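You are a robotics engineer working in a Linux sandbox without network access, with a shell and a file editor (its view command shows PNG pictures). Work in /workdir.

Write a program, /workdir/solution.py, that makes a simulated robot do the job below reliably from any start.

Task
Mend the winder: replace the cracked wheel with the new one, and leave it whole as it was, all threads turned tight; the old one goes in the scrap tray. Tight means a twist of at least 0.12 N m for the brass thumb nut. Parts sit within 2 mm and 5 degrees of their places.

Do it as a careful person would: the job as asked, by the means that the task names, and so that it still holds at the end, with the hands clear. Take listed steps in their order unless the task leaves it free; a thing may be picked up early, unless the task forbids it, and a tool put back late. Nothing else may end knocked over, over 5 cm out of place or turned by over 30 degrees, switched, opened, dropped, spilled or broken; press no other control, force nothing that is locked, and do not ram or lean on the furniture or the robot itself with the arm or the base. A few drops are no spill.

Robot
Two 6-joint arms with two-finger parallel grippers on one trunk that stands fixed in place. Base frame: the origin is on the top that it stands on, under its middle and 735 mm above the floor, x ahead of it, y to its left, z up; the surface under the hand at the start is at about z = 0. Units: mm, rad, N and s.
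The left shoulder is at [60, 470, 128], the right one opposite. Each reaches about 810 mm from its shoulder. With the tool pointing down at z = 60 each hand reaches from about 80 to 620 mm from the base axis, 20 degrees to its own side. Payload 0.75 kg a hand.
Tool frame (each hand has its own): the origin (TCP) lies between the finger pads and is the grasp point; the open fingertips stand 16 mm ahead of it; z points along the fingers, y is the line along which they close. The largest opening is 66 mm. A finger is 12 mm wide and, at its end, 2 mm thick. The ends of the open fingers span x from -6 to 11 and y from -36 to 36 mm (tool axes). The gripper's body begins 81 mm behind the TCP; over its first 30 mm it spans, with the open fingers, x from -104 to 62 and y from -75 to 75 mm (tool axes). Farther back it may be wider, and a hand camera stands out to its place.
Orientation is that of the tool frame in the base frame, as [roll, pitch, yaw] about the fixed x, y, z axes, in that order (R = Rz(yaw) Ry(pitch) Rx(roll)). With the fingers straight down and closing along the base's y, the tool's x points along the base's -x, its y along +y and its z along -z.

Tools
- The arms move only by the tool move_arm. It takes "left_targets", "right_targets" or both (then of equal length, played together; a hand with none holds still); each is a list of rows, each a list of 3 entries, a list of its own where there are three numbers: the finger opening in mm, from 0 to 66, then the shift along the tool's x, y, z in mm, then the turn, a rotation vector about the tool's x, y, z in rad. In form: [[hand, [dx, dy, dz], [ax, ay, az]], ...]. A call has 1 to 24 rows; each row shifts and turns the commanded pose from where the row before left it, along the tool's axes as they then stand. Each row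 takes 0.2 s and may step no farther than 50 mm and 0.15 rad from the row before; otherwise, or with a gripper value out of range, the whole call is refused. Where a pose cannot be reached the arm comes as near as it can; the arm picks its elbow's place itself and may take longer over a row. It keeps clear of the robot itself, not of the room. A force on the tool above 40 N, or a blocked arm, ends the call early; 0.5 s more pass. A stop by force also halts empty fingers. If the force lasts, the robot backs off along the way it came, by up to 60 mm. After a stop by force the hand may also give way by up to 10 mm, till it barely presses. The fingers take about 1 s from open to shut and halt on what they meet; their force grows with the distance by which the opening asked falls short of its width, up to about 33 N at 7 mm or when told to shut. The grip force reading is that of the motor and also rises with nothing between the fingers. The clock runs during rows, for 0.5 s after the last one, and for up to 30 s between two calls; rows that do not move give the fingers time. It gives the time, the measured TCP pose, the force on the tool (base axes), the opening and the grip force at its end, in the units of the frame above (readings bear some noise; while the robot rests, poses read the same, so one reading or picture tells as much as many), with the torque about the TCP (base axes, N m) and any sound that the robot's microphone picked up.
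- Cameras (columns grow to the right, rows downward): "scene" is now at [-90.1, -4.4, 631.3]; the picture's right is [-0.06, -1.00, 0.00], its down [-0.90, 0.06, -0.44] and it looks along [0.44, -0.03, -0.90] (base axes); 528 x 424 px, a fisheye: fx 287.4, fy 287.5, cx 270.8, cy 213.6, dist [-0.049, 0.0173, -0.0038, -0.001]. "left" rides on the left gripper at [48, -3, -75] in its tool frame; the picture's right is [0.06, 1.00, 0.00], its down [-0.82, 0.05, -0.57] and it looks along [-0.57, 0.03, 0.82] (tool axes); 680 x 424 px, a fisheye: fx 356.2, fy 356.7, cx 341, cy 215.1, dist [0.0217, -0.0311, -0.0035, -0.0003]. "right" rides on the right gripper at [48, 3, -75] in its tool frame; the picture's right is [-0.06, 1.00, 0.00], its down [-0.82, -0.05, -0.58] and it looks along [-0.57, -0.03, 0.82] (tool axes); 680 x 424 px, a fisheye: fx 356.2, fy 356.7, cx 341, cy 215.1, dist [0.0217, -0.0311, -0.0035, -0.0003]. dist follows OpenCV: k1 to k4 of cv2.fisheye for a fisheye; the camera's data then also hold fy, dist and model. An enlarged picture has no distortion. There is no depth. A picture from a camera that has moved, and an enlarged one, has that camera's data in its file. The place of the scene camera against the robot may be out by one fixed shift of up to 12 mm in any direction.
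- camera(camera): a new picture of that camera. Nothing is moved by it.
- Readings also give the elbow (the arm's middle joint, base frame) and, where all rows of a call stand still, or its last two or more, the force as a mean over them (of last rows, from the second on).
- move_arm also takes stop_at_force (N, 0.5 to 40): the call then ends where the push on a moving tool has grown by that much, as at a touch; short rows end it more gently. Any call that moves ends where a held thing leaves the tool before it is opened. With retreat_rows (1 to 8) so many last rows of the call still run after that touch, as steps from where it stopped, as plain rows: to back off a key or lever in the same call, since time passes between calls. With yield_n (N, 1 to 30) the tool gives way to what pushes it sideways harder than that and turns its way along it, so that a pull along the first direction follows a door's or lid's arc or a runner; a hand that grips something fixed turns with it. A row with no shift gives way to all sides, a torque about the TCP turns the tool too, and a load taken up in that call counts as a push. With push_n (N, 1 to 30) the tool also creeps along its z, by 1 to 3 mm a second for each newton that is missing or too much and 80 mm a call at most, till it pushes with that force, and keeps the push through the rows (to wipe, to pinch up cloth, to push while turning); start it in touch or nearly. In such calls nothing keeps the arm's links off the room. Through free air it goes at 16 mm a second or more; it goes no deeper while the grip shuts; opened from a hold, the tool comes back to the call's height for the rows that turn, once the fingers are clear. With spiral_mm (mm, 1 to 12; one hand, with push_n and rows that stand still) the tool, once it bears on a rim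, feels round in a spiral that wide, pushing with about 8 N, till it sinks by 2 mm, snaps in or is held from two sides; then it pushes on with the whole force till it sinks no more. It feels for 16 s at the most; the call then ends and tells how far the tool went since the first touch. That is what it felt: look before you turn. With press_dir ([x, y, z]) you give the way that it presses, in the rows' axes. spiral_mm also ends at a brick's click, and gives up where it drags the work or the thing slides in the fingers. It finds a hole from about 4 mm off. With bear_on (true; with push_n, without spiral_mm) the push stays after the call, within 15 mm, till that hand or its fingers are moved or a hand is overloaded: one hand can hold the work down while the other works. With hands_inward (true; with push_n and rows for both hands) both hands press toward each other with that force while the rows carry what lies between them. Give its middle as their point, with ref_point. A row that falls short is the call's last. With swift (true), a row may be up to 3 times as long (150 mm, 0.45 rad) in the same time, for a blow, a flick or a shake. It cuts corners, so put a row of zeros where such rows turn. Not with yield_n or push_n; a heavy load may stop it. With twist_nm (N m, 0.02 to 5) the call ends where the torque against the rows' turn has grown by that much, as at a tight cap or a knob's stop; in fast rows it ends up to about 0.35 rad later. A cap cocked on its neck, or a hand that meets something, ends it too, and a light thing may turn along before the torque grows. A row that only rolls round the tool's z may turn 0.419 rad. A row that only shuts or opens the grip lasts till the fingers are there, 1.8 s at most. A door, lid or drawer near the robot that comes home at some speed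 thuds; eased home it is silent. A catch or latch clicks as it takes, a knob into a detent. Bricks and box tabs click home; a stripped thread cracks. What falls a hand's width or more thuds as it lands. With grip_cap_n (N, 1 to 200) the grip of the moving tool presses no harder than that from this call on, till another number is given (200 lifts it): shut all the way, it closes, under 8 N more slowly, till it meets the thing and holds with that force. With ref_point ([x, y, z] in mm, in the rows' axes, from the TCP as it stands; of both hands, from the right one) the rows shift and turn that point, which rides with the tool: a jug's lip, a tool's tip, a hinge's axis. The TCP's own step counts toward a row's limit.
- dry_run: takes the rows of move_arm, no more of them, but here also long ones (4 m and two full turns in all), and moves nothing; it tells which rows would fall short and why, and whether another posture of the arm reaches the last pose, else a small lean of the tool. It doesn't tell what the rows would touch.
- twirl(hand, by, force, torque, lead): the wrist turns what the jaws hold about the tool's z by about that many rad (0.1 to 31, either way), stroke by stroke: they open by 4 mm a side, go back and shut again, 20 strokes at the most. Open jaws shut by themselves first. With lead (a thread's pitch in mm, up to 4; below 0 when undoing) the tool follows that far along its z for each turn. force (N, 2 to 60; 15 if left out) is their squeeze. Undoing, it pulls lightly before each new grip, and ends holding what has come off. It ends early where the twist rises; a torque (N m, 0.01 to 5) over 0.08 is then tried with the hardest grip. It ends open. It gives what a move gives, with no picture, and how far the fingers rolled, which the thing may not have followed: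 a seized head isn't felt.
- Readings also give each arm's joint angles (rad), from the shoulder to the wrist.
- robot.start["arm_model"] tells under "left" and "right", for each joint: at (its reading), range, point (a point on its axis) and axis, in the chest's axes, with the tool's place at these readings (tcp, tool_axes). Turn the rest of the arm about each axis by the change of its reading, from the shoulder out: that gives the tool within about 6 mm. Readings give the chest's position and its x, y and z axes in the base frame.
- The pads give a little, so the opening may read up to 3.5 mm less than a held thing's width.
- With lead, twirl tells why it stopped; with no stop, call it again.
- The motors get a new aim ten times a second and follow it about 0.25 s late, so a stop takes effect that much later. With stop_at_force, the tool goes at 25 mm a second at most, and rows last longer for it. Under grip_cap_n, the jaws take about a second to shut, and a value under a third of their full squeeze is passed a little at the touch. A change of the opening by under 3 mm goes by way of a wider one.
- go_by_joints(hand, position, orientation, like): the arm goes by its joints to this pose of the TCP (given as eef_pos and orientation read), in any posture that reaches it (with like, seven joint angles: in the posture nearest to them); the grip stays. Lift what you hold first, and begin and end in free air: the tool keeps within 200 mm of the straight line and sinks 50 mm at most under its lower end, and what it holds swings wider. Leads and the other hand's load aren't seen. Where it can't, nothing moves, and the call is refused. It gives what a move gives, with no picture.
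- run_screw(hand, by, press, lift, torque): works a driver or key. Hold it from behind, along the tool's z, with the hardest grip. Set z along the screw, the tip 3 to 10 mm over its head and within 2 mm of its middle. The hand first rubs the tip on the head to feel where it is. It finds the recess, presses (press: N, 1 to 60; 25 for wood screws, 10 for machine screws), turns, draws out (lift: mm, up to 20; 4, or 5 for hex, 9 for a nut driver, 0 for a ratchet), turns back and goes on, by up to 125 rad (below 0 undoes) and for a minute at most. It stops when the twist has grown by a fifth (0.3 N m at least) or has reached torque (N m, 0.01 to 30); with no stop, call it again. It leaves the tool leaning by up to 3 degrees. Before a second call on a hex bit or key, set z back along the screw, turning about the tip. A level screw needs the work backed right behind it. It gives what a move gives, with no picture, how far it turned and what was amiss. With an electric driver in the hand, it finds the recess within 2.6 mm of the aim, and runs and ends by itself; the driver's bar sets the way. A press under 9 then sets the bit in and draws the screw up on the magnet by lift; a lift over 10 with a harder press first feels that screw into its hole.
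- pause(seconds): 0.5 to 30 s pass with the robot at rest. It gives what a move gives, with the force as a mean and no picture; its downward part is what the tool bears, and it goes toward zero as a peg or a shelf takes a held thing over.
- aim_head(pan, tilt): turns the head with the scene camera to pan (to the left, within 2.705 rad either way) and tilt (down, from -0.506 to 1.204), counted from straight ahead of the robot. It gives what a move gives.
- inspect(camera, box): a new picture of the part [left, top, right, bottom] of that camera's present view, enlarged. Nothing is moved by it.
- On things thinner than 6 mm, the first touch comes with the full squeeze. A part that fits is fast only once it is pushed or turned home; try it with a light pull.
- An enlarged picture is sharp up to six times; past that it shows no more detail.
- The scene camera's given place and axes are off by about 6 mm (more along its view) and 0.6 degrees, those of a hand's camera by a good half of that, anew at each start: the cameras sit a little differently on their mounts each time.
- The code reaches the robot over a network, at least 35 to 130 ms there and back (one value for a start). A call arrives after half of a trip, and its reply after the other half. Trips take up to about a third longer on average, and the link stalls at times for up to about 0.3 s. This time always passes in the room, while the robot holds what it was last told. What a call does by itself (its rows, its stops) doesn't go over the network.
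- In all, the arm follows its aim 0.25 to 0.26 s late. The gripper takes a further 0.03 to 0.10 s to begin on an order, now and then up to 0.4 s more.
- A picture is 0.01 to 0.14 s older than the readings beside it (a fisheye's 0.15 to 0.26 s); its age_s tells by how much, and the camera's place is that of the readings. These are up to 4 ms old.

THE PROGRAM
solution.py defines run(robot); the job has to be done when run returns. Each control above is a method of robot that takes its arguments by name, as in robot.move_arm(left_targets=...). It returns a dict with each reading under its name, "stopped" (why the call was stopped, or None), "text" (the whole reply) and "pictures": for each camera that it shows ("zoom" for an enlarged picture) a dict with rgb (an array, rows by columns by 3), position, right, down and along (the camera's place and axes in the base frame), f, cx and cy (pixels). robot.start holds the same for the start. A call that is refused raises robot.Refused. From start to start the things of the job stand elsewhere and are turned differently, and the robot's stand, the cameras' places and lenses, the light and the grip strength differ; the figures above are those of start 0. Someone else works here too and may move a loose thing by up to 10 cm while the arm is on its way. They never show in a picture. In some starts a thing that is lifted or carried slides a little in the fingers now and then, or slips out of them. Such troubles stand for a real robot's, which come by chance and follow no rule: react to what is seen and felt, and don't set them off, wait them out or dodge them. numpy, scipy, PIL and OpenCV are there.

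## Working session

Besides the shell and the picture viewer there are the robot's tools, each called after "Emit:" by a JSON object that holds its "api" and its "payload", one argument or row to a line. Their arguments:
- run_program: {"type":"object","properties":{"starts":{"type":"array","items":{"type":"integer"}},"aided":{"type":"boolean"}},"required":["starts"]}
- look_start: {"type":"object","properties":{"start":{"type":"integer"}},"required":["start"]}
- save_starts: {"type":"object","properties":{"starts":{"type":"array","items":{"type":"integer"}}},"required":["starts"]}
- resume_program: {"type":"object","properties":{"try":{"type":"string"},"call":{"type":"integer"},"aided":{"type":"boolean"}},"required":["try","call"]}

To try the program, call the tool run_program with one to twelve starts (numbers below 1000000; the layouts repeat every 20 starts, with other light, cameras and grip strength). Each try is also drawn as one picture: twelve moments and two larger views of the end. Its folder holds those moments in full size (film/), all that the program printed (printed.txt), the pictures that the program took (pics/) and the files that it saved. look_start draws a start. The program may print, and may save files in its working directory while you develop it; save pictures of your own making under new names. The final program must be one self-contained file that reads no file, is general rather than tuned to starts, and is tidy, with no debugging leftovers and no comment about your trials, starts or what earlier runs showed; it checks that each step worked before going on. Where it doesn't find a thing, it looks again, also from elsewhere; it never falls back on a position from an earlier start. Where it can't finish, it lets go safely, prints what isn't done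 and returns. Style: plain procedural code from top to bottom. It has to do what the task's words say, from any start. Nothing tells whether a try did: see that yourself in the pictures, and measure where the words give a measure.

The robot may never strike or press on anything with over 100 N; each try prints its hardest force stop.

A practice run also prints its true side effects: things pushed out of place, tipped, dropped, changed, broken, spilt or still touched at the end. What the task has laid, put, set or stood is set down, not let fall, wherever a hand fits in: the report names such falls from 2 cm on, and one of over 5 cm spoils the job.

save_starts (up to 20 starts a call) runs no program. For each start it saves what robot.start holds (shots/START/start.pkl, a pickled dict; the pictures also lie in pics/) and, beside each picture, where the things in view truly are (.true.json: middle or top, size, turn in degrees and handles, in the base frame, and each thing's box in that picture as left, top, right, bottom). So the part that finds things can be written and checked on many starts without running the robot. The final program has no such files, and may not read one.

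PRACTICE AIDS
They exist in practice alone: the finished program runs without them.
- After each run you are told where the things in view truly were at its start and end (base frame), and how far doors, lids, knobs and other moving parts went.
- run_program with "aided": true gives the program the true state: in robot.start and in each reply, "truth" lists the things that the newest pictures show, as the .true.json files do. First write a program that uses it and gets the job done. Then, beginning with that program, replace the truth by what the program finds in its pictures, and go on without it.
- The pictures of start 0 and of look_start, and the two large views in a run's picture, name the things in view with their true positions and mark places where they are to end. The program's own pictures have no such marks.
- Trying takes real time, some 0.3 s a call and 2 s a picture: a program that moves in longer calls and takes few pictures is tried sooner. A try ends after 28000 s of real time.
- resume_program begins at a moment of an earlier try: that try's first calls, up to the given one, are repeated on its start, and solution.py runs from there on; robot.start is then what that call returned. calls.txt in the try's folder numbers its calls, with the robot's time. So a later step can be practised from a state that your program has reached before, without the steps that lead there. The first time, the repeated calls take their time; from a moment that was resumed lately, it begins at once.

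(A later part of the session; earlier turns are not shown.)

View /workdir/pics/b.png

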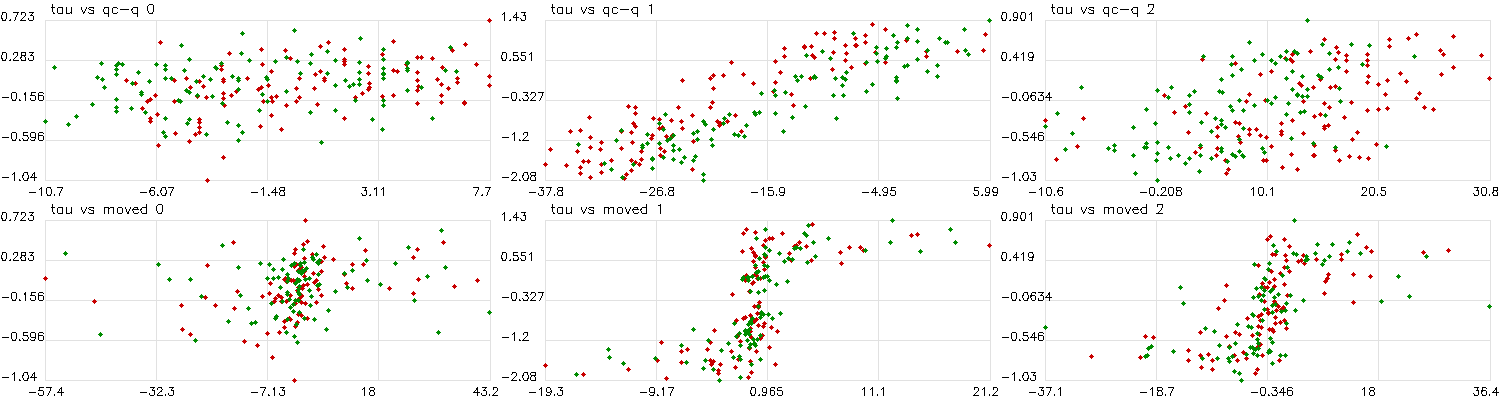

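View /workdir/pics/a.png

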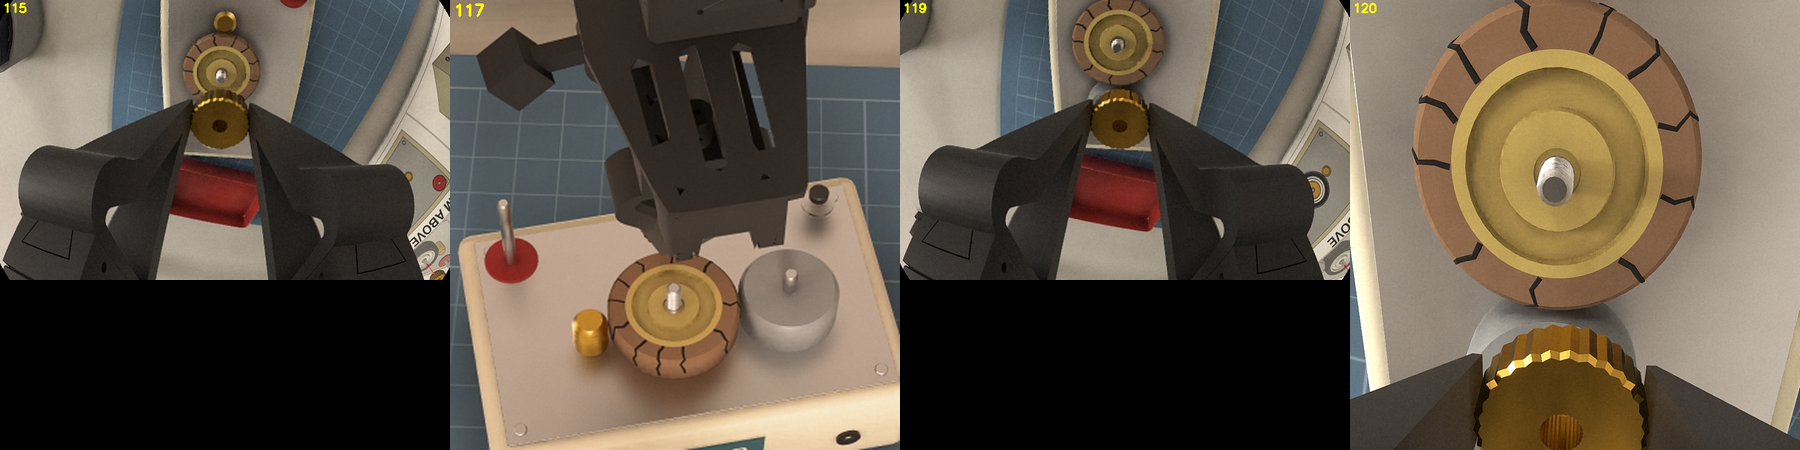

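```bash
cd /workdir && ls -la . src dev runs && cat src/a_geom.py src/b_arm.py
```

```text
.:
total 56
drwxr-xr-x  8 agent agent  4096 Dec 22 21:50 .
drwxr-xr-x 22 root  root   4096 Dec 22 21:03 ..
drwxr-xr-x  2 agent agent  4096 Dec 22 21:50 dev
drwxr-xr-x  2 agent agent  4096 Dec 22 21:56 pics
drwxr-xr-x 14 agent agent  4096 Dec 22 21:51 runs
drwxr-xr-x 22 agent agent  4096 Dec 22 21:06 shots
-rw-r--r--  1 agent agent 21663 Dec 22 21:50 solution.py
drwxr-xr-x  2 agent agent  4096 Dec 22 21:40 src
drwxr-xr-x  3 agent agent  4096 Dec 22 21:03 start0

dev:
total 84
drwxr-xr-x 2 agent agent 4096 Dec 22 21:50 .
drwxr-xr-x 8 agent agent 4096 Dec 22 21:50 ..
-rw-r--r-- 1 agent agent 2659 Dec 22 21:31 ba.py
-rw-r--r-- 1 agent agent 2465 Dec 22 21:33 bf.py
-rw-r--r-- 1 agent agent 2254 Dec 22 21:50 dbg.py
-rw-r--r-- 1 agent agent  820 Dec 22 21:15 e1.py
-rw-r--r-- 1 agent agent 1184 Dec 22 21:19 e2.py
-rw-r--r-- 1 agent agent 1488 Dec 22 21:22 e3.py
-rw-r--r-- 1 agent agent  882 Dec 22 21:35 e4.py
-rw-r--r-- 1 agent agent 4692 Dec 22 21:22 lib0.py
-rwxr-xr-x 1 agent agent  136 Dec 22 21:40 mk.sh
-rw-r--r-- 1 agent agent  709 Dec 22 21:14 mont.py
-rw-r--r-- 1 agent agent 1251 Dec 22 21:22 plot.py
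-rw-r--r-- 1 agent agent  843 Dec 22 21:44 pv.py
-rw-r--r-- 1 agent agent 2067 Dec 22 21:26 v0.py
-rw-r--r-- 1 agent agent 5050 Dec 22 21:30 v1.py
-rw-r--r-- 1 agent agent 1721 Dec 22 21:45 x1.py
-rw-r--r-- 1 agent agent 1526 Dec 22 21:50 x2.py
-rw-r--r-- 1 agent agent 1171 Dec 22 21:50 xl.py

runs:
total 56
drwxr-xr-x 14 agent agent 4096 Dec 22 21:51 .
drwxr-xr-x  8 agent agent 4096 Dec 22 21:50 ..
drwxr-xr-x  3 agent agent 4096 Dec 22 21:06 002_start1
drwxr-xr-x  4 agent agent 4096 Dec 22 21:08 003_start0
drwxr-xr-x  4 agent agent 4096 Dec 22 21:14 004_start0
drwxr-xr-x  4 agent agent 4096 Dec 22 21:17 005_start0
drwxr-xr-x  4 agent agent 4096 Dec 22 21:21 006_start0
drwxr-xr-x  4 agent agent 4096 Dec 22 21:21 006_start1
drwxr-xr-x  4 agent agent 4096 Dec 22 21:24 007_start19
drwxr-xr-x  4 agent agent 4096 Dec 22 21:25 007_start5
drwxr-xr-x  4 agent agent 4096 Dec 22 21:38 008_start0
drwxr-xr-x  4 agent agent 4096 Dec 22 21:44 009_start5
drwxr-xr-x  4 agent agent 4096 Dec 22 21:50 010_start5
drwxr-xr-x  4 agent agent 4096 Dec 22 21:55 011_start5

src:
total 32
drwxr-xr-x 2 agent agent 4096 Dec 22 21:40 .
drwxr-xr-x 8 agent agent 4096 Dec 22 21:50 ..
-rw-r--r-- 1 agent agent 2132 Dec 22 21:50 a_geom.py
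-rw-r--r-- 1 agent agent 5335 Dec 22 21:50 b_arm.py
-rw-r--r-- 1 agent agent 9245 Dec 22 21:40 c_vis.py
"""Mend the bobbin winder: nut off, cracked wheel to the scrap tray, new wheel on, nut tight.

Lengths are in mm and angles in rad. Poses are 4 x 4 matrices. The winder's frame has its origin
on the table under the spindle, x toward the grey drum and y toward the spool pin.
"""
import cv2
import numpy as np
from numpy.linalg import inv, norm
from scipy.ndimage import gaussian_filter1d
from scipy.spatial.transform import Rotation

# The things of the job.
MAT_Z = 6.0
BODY_X, BODY_Y, BODY_TOP, BODY_ROUNDING = (-80.0, 90.0), (-47.0, 63.0), 53.7, 4.5
FELT_CENTRE, FELT_RADIUS = (-59.0, 44.0, 56.1), 10.8
WHEEL_RADIUS, RIM_RADIUS, WHEEL_SEAT = 26.0, 19.0, 73.7
NUT_RADIUS, NUT_BORE, NUT_SEAT = 13.0, 3.1, 88.0
PART_HEIGHT = 14.0

# The robot.
FINGER_REACH = 16.0
WRIST_LENGTH = 200.0
JOINTS = [0, 1, 3, 4, 5, 6]
JOINT_SLACK = np.array([0.0045, 0.013, 0.005, 0.002, 0.001, 0.004])
UP = np.array([0.0, 0.0, 1.0])


# ---------------------------------------------------------------- geometry

def turn(vector):
    return cv2.Rodrigues(np.asarray(vector, float))[0]


def turn_vector(matrix):
    return Rotation.from_matrix(matrix).as_rotvec()


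def frame(position, axes=np.eye(3)):
    pose = np.eye(4)
    pose[:3, :3], pose[:3, 3] = axes, position
    return pose


def apply(pose, points):
    return np.asarray(points, float) @ pose[:3, :3].T + pose[:3, 3]


def raised(pose, height):
    return frame(UP * height) @ pose


def difference(goal, pose):
    """Shift and turn, in base axes, that take pose to goal."""
    return np.r_[goal[:3, 3] - pose[:3, 3], turn_vector(goal[:3, :3] @ pose[:3, :3].T)]


def displaced(pose, change):
    return frame(pose[:3, 3] + change[:3], turn(change[3:]) @ pose[:3, :3])


def pointing_down(yaw, lean=0.0):
    """Tool axes with the camera toward yaw and the wrist leaning that way."""
    return turn(UP * yaw) @ np.diag([1.0, -1.0, -1.0]) @ turn([0, -lean, 0])


def yaw_of(pose):
    return np.arctan2(pose[1, 0], pose[0, 0])


def wrapped(angle):
    return (angle + np.pi) % (2 * np.pi) - np.pi


def ramp(value, zero, one):
    return np.clip((value - zero) / (one - zero), 0, 1)


# ---------------------------------------------------------------- arms

def make_arm(robot, side):
    model = robot.start["arm_model"][side]
    sign = 1 if side == "left" else -1
    chest = np.array(robot.start["chest position"])
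    axes = np.array(model["axis"])[JOINTS]
    camera_axes = turn([0, 0, -0.0598 * sign]) @ turn([0, -0.6125, 0]) @ turn([0, 0, np.pi / 2])
    arm = {
        "robot": robot, "side": side, "sign": sign, "grip": 66.0,
        "axes": axes / norm(axes, axis=1)[:, None],
        "points": np.array(model["point"])[JOINTS] + chest,
        "zero": np.array(model["at"])[JOINTS],
        "range": np.array(model["range"])[JOINTS],
        "tool": frame(model["tcp"] + chest, turn(turn_vector(np.array(model["tool_axes"]).T))),
        "mount": frame([48.0, -2.85 * sign, -74.6], camera_axes),
        "offsets": np.zeros(6), "windup": np.zeros(6),
    }
    note_reading(arm, robot.start)
    arm["aim"] = arm["read"]
    return arm


def forward(arm, angles):
    """Tool pose and Jacobian at these joint angles."""
    pose, axes, points = np.eye(4), [], []
    for axis, point, angle in zip(arm["axes"], arm["points"], angles - arm["zero"]):
        axes.append(pose[:3, :3] @ axis)
        points.append(apply(pose, point))
        swing = turn(axis * angle)
        pose = pose @ frame(point - swing @ point, swing)
    pose = pose @ arm["tool"]
    return pose, np.hstack([np.cross(axes, pose[:3, 3] - points), axes]).T


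def inverse(arm, goal, angles):
    weight = np.array([1, 1, 1, WRIST_LENGTH, WRIST_LENGTH, WRIST_LENGTH])
    for _ in range(30):
        pose, jacobian = forward(arm, angles)
        jacobian = jacobian * weight[:, None]
        step = np.linalg.solve(jacobian.T @ jacobian + 10 * np.eye(6),
                               jacobian.T @ (difference(goal, pose) * weight))
        angles = angles + step / max(1, abs(step).max() / 0.4)
        if abs(step).max() < 1e-4:
            break
    return angles


def note_reading(arm, reply):
    side = arm["side"]
    arm["reply"] = reply
    arm["read"] = frame(reply[side + "_eef_pos"],
                        Rotation.from_euler("xyz", reply[side + "_orientation"]).as_matrix())
    arm["angles"] = inverse(arm, arm["read"], np.array(reply[side + "_joint angles"])[JOINTS])
    arm["width"] = reply[side + "_gripper_width"]


def tool_pose(arm):
    """Where the tool is, given the joint offsets that the hand camera has measured."""
    return forward(arm, arm["angles"] + arm["offsets"])[0]


def send(arm, aims, **options):
    """Play the aims as rows; True if nothing stopped them."""
    for first in range(0, len(aims), 24):
        rows = []
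        for aim in aims[first:first + 24]:
            step = np.round(inv(arm["aim"]) @ aim, 9)
            rows.append([float(arm["grip"]), step[:3, 3].tolist(), turn_vector(step[:3, :3]).tolist()])
            arm["aim"] = aim
        note_reading(arm, arm["robot"].move_arm(**{arm["side"] + "_targets": rows}, **options))
        if arm["reply"]["stopped"]:
            arm["aim"] = arm["read"]
            return False
    return True


def set_grip(arm, opening, rows=2, **options):
    arm["grip"] = opening
    send(arm, [arm["aim"]] * rows, **options)


def eased(start, end, stride, turn_stride=0.14):
    """Aims along a straight line, slow at both ends."""
    change = difference(end, start)
    count = int(1.5 * max(norm(change[:3]) / stride, norm(change[3:]) / turn_stride)) + 1 + (norm(change[:3]) > 10)
    share = np.arange(1, count + 1) / count
    return [displaced(start, change * s) for s in share ** 2 * (3 - 2 * share)]


def move_joints(arm, change, stride=40.0, **options):
    """Move the joints by this much, winding each one up against its friction as needed."""
    moving = abs(change) > 0.0012
    wanted = np.where(moving, 0.75 * np.sign(change) * JOINT_SLACK,
                      np.clip(arm["windup"], -0.3 * JOINT_SLACK, 0.3 * JOINT_SLACK))
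    order = change + wanted - arm["windup"]
    before = arm["angles"]
    step = difference(forward(arm, before + order)[0], arm["read"])
    done = send(arm, eased(arm["aim"], displaced(arm["aim"], step), stride), **options)
    moved = arm["angles"] - before
    slid = ramp(abs(moved), 0.001, 0.005)
    kept = np.clip(arm["windup"] + order - moved, -JOINT_SLACK, JOINT_SLACK)
    arm["windup"] = slid * 0.9 * np.sign(moved) * JOINT_SLACK + (1 - slid) * 0.8 * kept
    return done


def move_to(arm, goal, stride=40.0, **options):
    now = arm["angles"] + arm["offsets"]
    return move_joints(arm, inverse(arm, goal, now) - now, stride, **options)


def nudge(arm, shift):
    """Shift the fingertips sideways with the two wrist joints, which have little friction."""
    jacobian = forward(arm, arm["angles"] + arm["offsets"])[1]
    change = np.zeros(6)
    change[3:5] = np.linalg.solve(jacobian[:2, 3:5], shift[:2])
    move_joints(arm, change)


def settle(arm, goal, across=0.6, height=1.3):
    """Correct the pose till it is this near to the goal."""
    for _ in range(14):
        miss = difference(goal, tool_pose(arm))
        if abs(miss[2]) > height or norm(miss[:2]) > max(across, 3.0) or norm(miss[3:]) > 0.025:
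            move_to(arm, goal, 6.0)
        elif norm(miss[:2]) > across:
            nudge(arm, miss)
        else:
            return True
    return False
```

```bash
cd /workdir && cat src/c_vis.py
```

```text
# ---------------------------------------------------------------- pictures

def to_pixels(picture, points):
    """Pixels of points that are given in the camera's frame."""
    radius = np.maximum(np.hypot(points[..., 0], points[..., 1]), 1e-9)
    if "dist" in picture:
        angle = np.arctan2(radius, points[..., 2])
        scale = angle * np.polyval([*picture["dist"][::-1], 1], np.minimum(angle, 1.35) ** 2) / radius
    else:
        scale = 1 / np.maximum(points[..., 2], 1e-3)
    return points[..., :2] * scale[..., None] * picture["focal"] + picture["centre"]


def to_rays(picture, pixels):
    flat = (np.asarray(pixels, float) - picture["centre"]) / picture["focal"]
    radius = np.maximum(norm(flat, axis=-1, keepdims=True), 1e-9)
    angle = np.arctan(radius)
    if "dist" in picture:
        for _ in range(10):
            angle = radius / np.polyval([*picture["dist"][::-1], 1], np.minimum(angle, 1.35) ** 2)
    return np.concatenate([flat / radius * np.sin(angle), np.cos(angle)], -1)


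def on_level(picture, camera, pixels, height):
    rays = to_rays(picture, pixels) @ camera[:3, :3].T
    return camera[:3, 3] + rays * (height - camera[2, 3]) / np.minimum(rays[..., 2:], -1e-3)


def sample(image, pixels):
    return cv2.remap(image, np.clip(pixels, -9, 9999).astype(np.float32), None, cv2.INTER_LINEAR)


def prepared(picture):
    """The picture with a map, from 0 to 1, of each colour of the job; the colour cast is taken out."""
    picture = dict(picture)
    smooth = cv2.GaussianBlur(picture["rgb"].astype(np.float32), (0, 0), 0.8)
    logs = np.log(smooth + 3)
    a, b, light = logs[..., 0] - logs[..., 1], logs[..., 1] - logs[..., 2], logs.mean(2)
    chroma = np.dstack([a, b])[::3, ::3][(abs(light - 4.9) < 0.6)[::3, ::3]]
    grey = np.array([0.06, 0.10], np.float32)
    for radius in (0.2, 0.12, 0.08, 0.06):
        near = chroma[norm(chroma - grey, axis=1) < radius]
        if len(near) > 30:
            grey = np.median(near, axis=0)
    a, b = a - grey[0], b - grey[1]
    blue = ramp(-a - b, 0.15, 0.32)
    red = ramp(a - 0.6 * abs(b), 0.25, 0.5)
    yellow = ramp(b - a, 0.08, 0.25) * ramp(b, 0.2, 0.3)
    axes = np.array([picture["right"], picture["down"], picture["along"]]).T
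    picture.update(
        focal=np.array([picture["f"], picture.get("fy", picture["f"])]),
        centre=np.array([picture["cx"], picture["cy"]]),
        camera=frame(picture["position"], turn(turn_vector(axes))),
        tones=np.sqrt(smooth), light=light, blue=blue, red=red, yellow=yellow,
        brass=ramp(b, 0.55, 0.8) * ramp(a, 0.75, 0.55),
        brown=ramp(a, 0.08, 0.15) * ramp(b - a, 0.22, 0.08) * (1 - red),
        dark=ramp(light, 4.35, 4.05) * (1 - blue) * (1 - red) * (1 - yellow),
        pale=ramp(light, 4.05, 4.35) * (1 - blue) * (1 - red) * ramp(b, 0.45, 0.3),
        ground=np.maximum(blue, red))
    picture["not dark"] = 1 - picture["dark"]
    picture["not brass"] = 1 - picture["brass"]
    return picture


def take_picture(robot, camera):
    return prepared(robot.camera(camera=camera)["pictures"][camera])


# ---------------------------------------------------------------- fitting outlines
# An outline is (points, tangents, colour inside, colour outside); it runs anticlockwise seen from above.

def circle(radius, centre, count=40):
    angle = np.arange(count) * 2 * np.pi / count
    spokes = np.c_[np.cos(angle), np.sin(angle), np.zeros(count)]
    return centre + radius * spokes, np.cross(UP, spokes)


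def find_edges(picture, view, outline, reach):
    """Search across the outline for its edge: the pixels, the normals and where one was found."""
    points, tangents, inner, outer = outline
    pixels = to_pixels(picture, apply(view, points))
    along = to_pixels(picture, apply(view, points + 0.1 * tangents)) - pixels
    normals = along[:, ::-1] * [-1, 1] / np.maximum(norm(along, axis=1), 1e-9)[:, None]
    steps = np.arange(-reach - 4, reach + 4.1, 0.5)
    lines = pixels[:, None] + steps[:, None] * normals[:, None]
    inside = gaussian_filter1d(sample(picture[inner], lines), 1.5, axis=1)[:, :-12]
    outside = gaussian_filter1d(sample(picture[outer], lines), 1.5, axis=1)[:, 12:]
    fitting = np.minimum(inside, outside)
    slope = norm(gaussian_filter1d(sample(picture["tones"], lines), 1.2, axis=1, order=1), axis=2)[:, 6:-6]
    steps = steps[6:-6]
    merit = (fitting > 0.4) * fitting * slope * (1 - 0.4 * abs(steps) / (reach + 1))
    row = np.arange(len(points))
    best = np.clip(merit.argmax(1), 3, len(steps) - 4)
    best += slope[row[:, None], best[:, None] + np.arange(-2, 3)].argmax(1) - 2
    before, peak, after = (slope[row, best + k] for k in (-1, 0, 1))
    fraction = np.clip(0.5 * (before - after) / np.minimum(before - 2 * peak + after, -1e-6), -1, 1)
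    return pixels + (steps[best] + 0.5 * fraction)[:, None] * normals, normals, merit.max(1) > 0


def fit_outlines(picture, guess, outlines, spread, pivot, reaches):
    """Adjust a thing's pose in the camera's frame till its outlines lie on the picture's edges.

    spread is how far off the guess may be (shift, and turn about pivot, in the thing's axes).
    Returns the pose, which outline points fit, and the spread that remains.
    """
    points = np.vstack([outline[0] for outline in outlines])
    prior = np.diag(1 / np.square(spread))
    change = np.zeros(6)

    def view(change):
        return guess @ frame(pivot + change[:3], turn(change[3:])) @ frame(-np.asarray(pivot))

    def misses(change):
        return ((to_pixels(picture, apply(view(change), points)) - edges) * normals).sum(1)

    for reach in reaches:
        matches = [find_edges(picture, view(change), outline, reach) for outline in outlines]
        edges, normals, found = (np.concatenate(part) for part in zip(*matches))
        for scale in np.geomspace(reach, max(0.6, reach / 15), 5):
            miss = misses(change)
            jacobian = np.stack([misses(change + unit * 1e-4) - miss for unit in np.eye(6)], 1) / 1e-4
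            weight = found / (1 + (miss / scale) ** 2) ** 2 / max(scale, 1) ** 2
            normal_matrix = jacobian.T @ (jacobian * weight[:, None]) + prior
            change = change - np.linalg.solve(normal_matrix, jacobian.T @ (weight * miss) + prior @ change)
    return view(change), found & (abs(misses(change)) < 1.2), np.sqrt(np.diag(inv(normal_matrix)))


def finger_outlines(opening):
    """The fingers' edges as the hand camera sees them, in the tool's frame."""
    edges = (((9.6, 0, 16.07), (-1, 0, 0), np.linspace(2.5, 9.3, 8), 1),
             ((-1.26, 0, 16.07), (-0.168, 0, -1), np.linspace(2, 50, 16), 1),
             ((9.6, -2.05, 16.07), (0.237, 0.309, -1), np.linspace(3, 30, 14), -1))
    outlines = []
    for sign in (1, -1):
        for corner, way, distances, sense in edges:
            points = (np.add(corner, [0, opening / 2, 0]) + distances[:, None] * way) * [1, sign, 1]
            tangents = np.tile(np.multiply(way, [1, sign, 1]) * sense * sign, (len(points), 1))
            outlines.append((points, tangents, "dark", "not dark"))
    return outlines


def calibrate_mount(arm):
    """Find where the hand camera sits from the open fingers in its picture."""
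    picture = take_picture(arm["robot"], arm["side"])
    view, fits, _ = fit_outlines(picture, inv(arm["mount"]), finger_outlines(arm["width"]),
                                 [4, 4, 4, 0.005, 0.005, 0.005], arm["mount"][:3, 3], (40, 20, 8, 4))
    if min(half.mean() for half in np.split(fits, 2)) < 0.6:
        return False
    arm["mount"] = inv(view)
    return True


def winder_outlines(eye):
    """The red felt disc and those rounded top edges that stand against the mat, seen from eye."""
    outlines = [(*circle(FELT_RADIUS, FELT_CENTRE, 20), "red", "pale")]
    (x0, x1), (y0, y1) = BODY_X, BODY_Y
    corners = np.array([[x, y, BODY_TOP - BODY_ROUNDING] for x, y in ((x0, y0), (x1, y0), (x1, y1), (x0, y1))])
    for start, end in zip(corners, np.roll(corners, -1, axis=0)):
        along = (end - start) / norm(end - start)
        out = np.cross(along, UP)
        sight = eye - (start - BODY_ROUNDING * out)
        if sight @ out < BODY_ROUNDING:
            angle = np.arctan2(sight[2], sight @ out) - np.arccos(BODY_ROUNDING / np.hypot(sight[2], sight @ out))
            graze = BODY_ROUNDING * ((np.cos(angle) - 1) * out + np.sin(angle) * UP)
            points = start + graze + np.arange(9, norm(end - start) - 9, 3.0)[:, None] * along
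            outlines.append((points, np.tile(along, (len(points), 1)), "pale", "ground"))
    return outlines


def locate_hand(arm, winder, extra=()):
    """Measure the hand's pose against the winder and keep it as joint offsets."""
    picture = take_picture(arm["robot"], arm["side"])
    view = inv(tool_pose(arm) @ arm["mount"]) @ winder
    for spread, reaches in (([15, 15, 15, 0.08, 0.08, 0.08], (45, 25, 12)), ([3, 3, 3, 0.02, 0.02, 0.02], (6, 3))):
        outlines = winder_outlines(inv(view)[:3, 3]) + list(extra)
        view, fits, doubt = fit_outlines(picture, view, outlines, spread, UP * 80, reaches)
    tool = winder @ inv(view) @ inv(arm["mount"])
    arm["offsets"] = inverse(arm, tool, arm["angles"] + arm["offsets"]) - arm["angles"]
    return picture, fits, doubt
```

```bash
cd /workdir && cat dev/mk.sh dev/dbg.py dev/xl.py dev/x2.py dev/pv.py dev/mont.py dev/plot.py
```

```text
#!/bin/bash
cd /workdir; cat src/[a-d]_*.py "$@" dev/dbg.py > solution.py; python -m py_compile solution.py && rm -rf __pycache__; date

# ======== development layer
import pickle as _pk, time as _time, traceback as _tb
np.set_printoptions(precision=2,suppress=True,linewidth=200)
_LOG=[];_TXT=[];_N=[0]
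def log(*a):
    _TXT.append(' '.join(('%.2f'%x if isinstance(x,(float,np.floating)) else str(x)) for x in a))
class _Spy:
    def __init__(s,r): s._r=r;s.start=r.start;s.Refused=r.Refused;s.last=r.start
    def __getattr__(s,n):
        f=getattr(s._r,n)
        def g(**k):
            _N[0]+=1
            r=f(**k)
            if 'truth' in r: s.truth={t['name']:t for t in r['truth']}
            if n in('camera','inspect'):
                p=dict(list(r['pictures'].values())[0]);p.pop('rgb')
                _LOG.append(dict(n=_N[0],cam=k['camera'],zoom=n=='inspect',pic=p,read={a:b for a,b in s.last.items() if a not in('pictures','text')},truth=r.get('truth')))
                log('  #%d'%_N[0],n,k)
            elif 'time_s' in r:
                s.last=r
                h=k.get('hand') or ('left' if 'left_targets' in k else 'right')
                o={a:b for a,b in k.items() if not a.endswith('targets')}
                ex={a:b for a,b in r.items() if not (a.startswith(('left_','right_','chest','head','left joints','right joints')) or a in('stopped','text','time_s','truth','pictures'))}
                t=k.get(h+'_targets')
                log('  #%d'%_N[0],r['time_s'],n if n!='move_arm' else '%dr g%.0f %s'%(len(t),t[-1][0],np.sum([x[1] for x in t],0).round(1)),h[0].upper(),o or '',r[h+'_eef_pos'],'F',r[h+'_contact_force'],'Tz',r[h+'_wrist_torque'][2],'w',r[h+'_gripper_width'],r[h+'_grip_force'],r['stopped'] or '',ex or '')
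            return r
        return g
_JL=[]
_mj=move_joints
def move_joints(arm,change,*a,**k):
    q=arm['angles'];aim=arm['aim'];w=arm['windup']
    r=_mj(arm,change,*a,**k)
    _JL.append(dict(n=_N[0],side=arm['side'],q0=q,q1=arm['angles'],change=change,aim0=aim,aim1=arm['aim'],w=w,F=arm['reply'][arm['side']+'_contact_force']))
    return r
_run=run
def run(robot):
    try: _run(_Spy(robot))
    except BaseException:
        log(_tb.format_exc());raise
    finally:
        _pk.dump((robot.start.get('arm_model'),_JL),open('joints.pkl','wb'));_pk.dump(_LOG,open('log.pkl','wb'));open('log.txt','w').write('\n'.join(_TXT)+'\n')
def show(arm,W,tag):
    T=inv(W)@tool_pose(arm)
    log(tag,'tcp',T[:3,3],'tilt',np.degrees(T[:2,2]),'yaw %.0f'%np.degrees(yaw_of(T)),'off',np.degrees(arm['offsets']))
def setup(robot):
    T={t['name']:t for t in robot.start['truth']}
    W=frame([*T['brass thumb nut']['centre'][:2],0],turn(UP*np.radians(T['bench winder']['yaw'])))
    arms={s:make_arm(robot,s) for s in('left','right')}
    for a in arms.values():
        move_to(a,frame([230,a['sign']*300,220],pointing_down(a['sign']*2.4)));send(a,[a['aim']])
        log('mount',calibrate_mount(a),a['mount'][:3,3])
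    robot.aim_head(pan=0,tilt=1.1)
    return T,W,arms
def descend(a,W,goal,hs=(35,12)):
    for h in hs:
        move_to(a,raised(goal,h),40 if h==hs[0] else 8)
    locate_hand(a,W)
    settle(a,goal)
def szoom(robot,X,half=30):
    p=take_picture(robot,'scene') if not hasattr(szoom,'p') else szoom.p
    szoom.p=p
    u=to_pixels(p,apply(inv(p['camera']),X))
    return robot.inspect(camera='scene',box=[int(v) for v in(*(u-half),*(u+half))])
def tr(robot,*names):
    log('TRUTH',[(n,robot.truth[n]['centre'],robot.truth[n]['yaw'],robot.truth[n]['tilt']) for n in names if n in robot.truth])
def roll(a,angle,step=.4,**k):
    n=int(np.ceil(abs(angle)/step));aim=a['aim']
    return send(a,[aim@frame([0,0,0],turn(-UP*angle*(i+1)/n)) for i in range(n)],**k)
def run(robot):
    T,W,arms=setup(robot)
    a=arms['left']
    goal=W@frame([0,0,95],pointing_down(np.pi))
    move_to(a,raised(goal,90));send(a,[a['aim']])
    locate_hand(a,W)
    descend(a,W,goal)
    z=95
    set_grip(a,38)
    roll(a,-2.5)
    for i in range(16):
        locate_hand(a,W)
        settle(a,W@frame([0,0,z],pointing_down(np.pi-2.5)),.8,1.8)
        locate_hand(a,W);show(a,W,'stroke %d'%i)
        set_grip(a,19 if i==0 else 22,1)
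        if i==0:
            for k in range(3): roll(a,.1)
            tr(robot,'brass thumb nut','bench winder')
        roll(a,5 if i else 4.7);z+=.8
        locate_hand(a,W);show(a,W,'turned');tr(robot,'brass thumb nut','bench winder')
        if i>=3:
            z0=tool_pose(a)[2,3];aim=a['aim']
            send(a,eased(aim,raised(aim,11),6))
            locate_hand(a,W);show(a,W,'pulled');tr(robot,'brass thumb nut','bench winder')
            if tool_pose(a)[2,3]-z0>3.5:break
            send(a,eased(a['aim'],aim,6))
        set_grip(a,38,1)
        roll(a,-5)
    for h in(5,10,20):
        move_to(a,raised(tool_pose(a),h),8);locate_hand(a,W);show(a,W,'up');tr(robot,'brass thumb nut','bench winder')
    roll(a,-2.5);locate_hand(a,W);szoom(robot,apply(W,[0,0,100]))
    move_to(a,W@frame([25,0,125],pointing_down(np.pi)));locate_hand(a,W)
    robot.inspect(camera='left',box=[240,0,440,200])
import sys,glob,pickle,os,numpy as np,cv2
sys.path.insert(0,'/workdir/dev')
from mont import mont
from PIL import Image
def load(run):
    run=glob.glob(f'/workdir/runs/{run}*')[0] if not os.path.isdir(f'/workdir/runs/{run}') else f'/workdir/runs/{run}'
    L=pickle.load(open(run+'/log.pkl','rb'))
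    fs=sorted(glob.glob(run+'/pics/*.png'),key=lambda f:int(os.path.basename(f).split('_')[0]))
    fs=fs[len(fs)-len(L):]
    for l,f in zip(L,fs): l['file']=f
    return {l['n']:l for l in L}
def pic(l):
    p=dict(l['pic']);p['rgb']=np.array(Image.open(l['file']).convert('RGB'));return p
if __name__=='__main__':
    L=load(sys.argv[1]);ims=[]
    for n in sys.argv[4:]:
        im=pic(L[int(n)])['rgb'].copy();cv2.putText(im,n,(4,18),0,.6,(255,255,0),2);ims.append(im)
    mont(ims,'/workdir/pics/a.png',int(sys.argv[2]),int(sys.argv[3]))
import sys,glob,numpy as np
from PIL import Image,ImageDraw
def mont(files,out,cols=3,w=528):
    ims=[]
    for f in files:
        im=Image.open(f).convert('RGB') if isinstance(f,str) else Image.fromarray(f)
        im=im.resize((w,int(im.height*w/im.width)),Image.LANCZOS)
        if isinstance(f,str): ImageDraw.Draw(im).text((3,3),'/'.join(f.split('/')[-3:]).replace('pics/',''),fill=(255,255,0))
        ims.append(im)
    h=max(i.height for i in ims)
    rows=(len(ims)+cols-1)//cols
    M=Image.new('RGB',(cols*w,rows*h))
    for i,im in enumerate(ims): M.paste(im,((i%cols)*w,(i//cols)*h))
    M.save(out)
if __name__=='__main__':
    mont(sys.argv[4:],sys.argv[1],int(sys.argv[2]),int(sys.argv[3]))
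import numpy as np,cv2
COL=[(200,0,0),(0,140,0),(0,0,220),(180,120,0),(160,0,160),(0,150,150),(0,0,0)]
def panel(series,title='',w=500,h=260,lines=True):
    im=np.full((h,w,3),255,np.uint8)
    X=np.concatenate([np.asarray(s[0],float) for s in series]);Y=np.concatenate([np.asarray(s[1],float) for s in series])
    x0,x1,y0,y1=np.nanmin(X),np.nanmax(X)+1e-9,np.nanmin(Y),np.nanmax(Y)+1e-9
    f=lambda x,y:(int(45+(x-x0)/(x1-x0)*(w-55)),int(h-20-(y-y0)/(y1-y0)*(h-40)))
    for t in np.linspace(0,1,5):
        y=y0+t*(y1-y0);x=x0+t*(x1-x0)
        cv2.line(im,f(x0,y),f(x1,y),(225,225,225));cv2.putText(im,'%.3g'%y,(0,f(x0,y)[1]),0,.38,(0,0,0))
        cv2.line(im,f(x,y0),f(x,y1),(225,225,225));cv2.putText(im,'%.3g'%x,(f(x,y0)[0]-18,h-5),0,.38,(0,0,0))
    for i,(x,y) in enumerate(series):
        P=[f(a,b) for a,b in zip(x,y) if np.isfinite(a+b)]
        for k,p in enumerate(P):
            cv2.circle(im,p,2,COL[i%7],-1)
            if k and lines: cv2.line(im,P[k-1],p,COL[i%7])
    cv2.putText(im,title,(50,13),0,.45,(0,0,0))
    return im
def grid(ps,out,cols=3):
    ps=list(ps)
    while len(ps)%cols: ps.append(np.full_like(ps[0],255))
    cv2.imwrite(out,np.vstack([np.hstack(ps[i:i+cols]) for i in range(0,len(ps),cols)])[...,::-1])
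```

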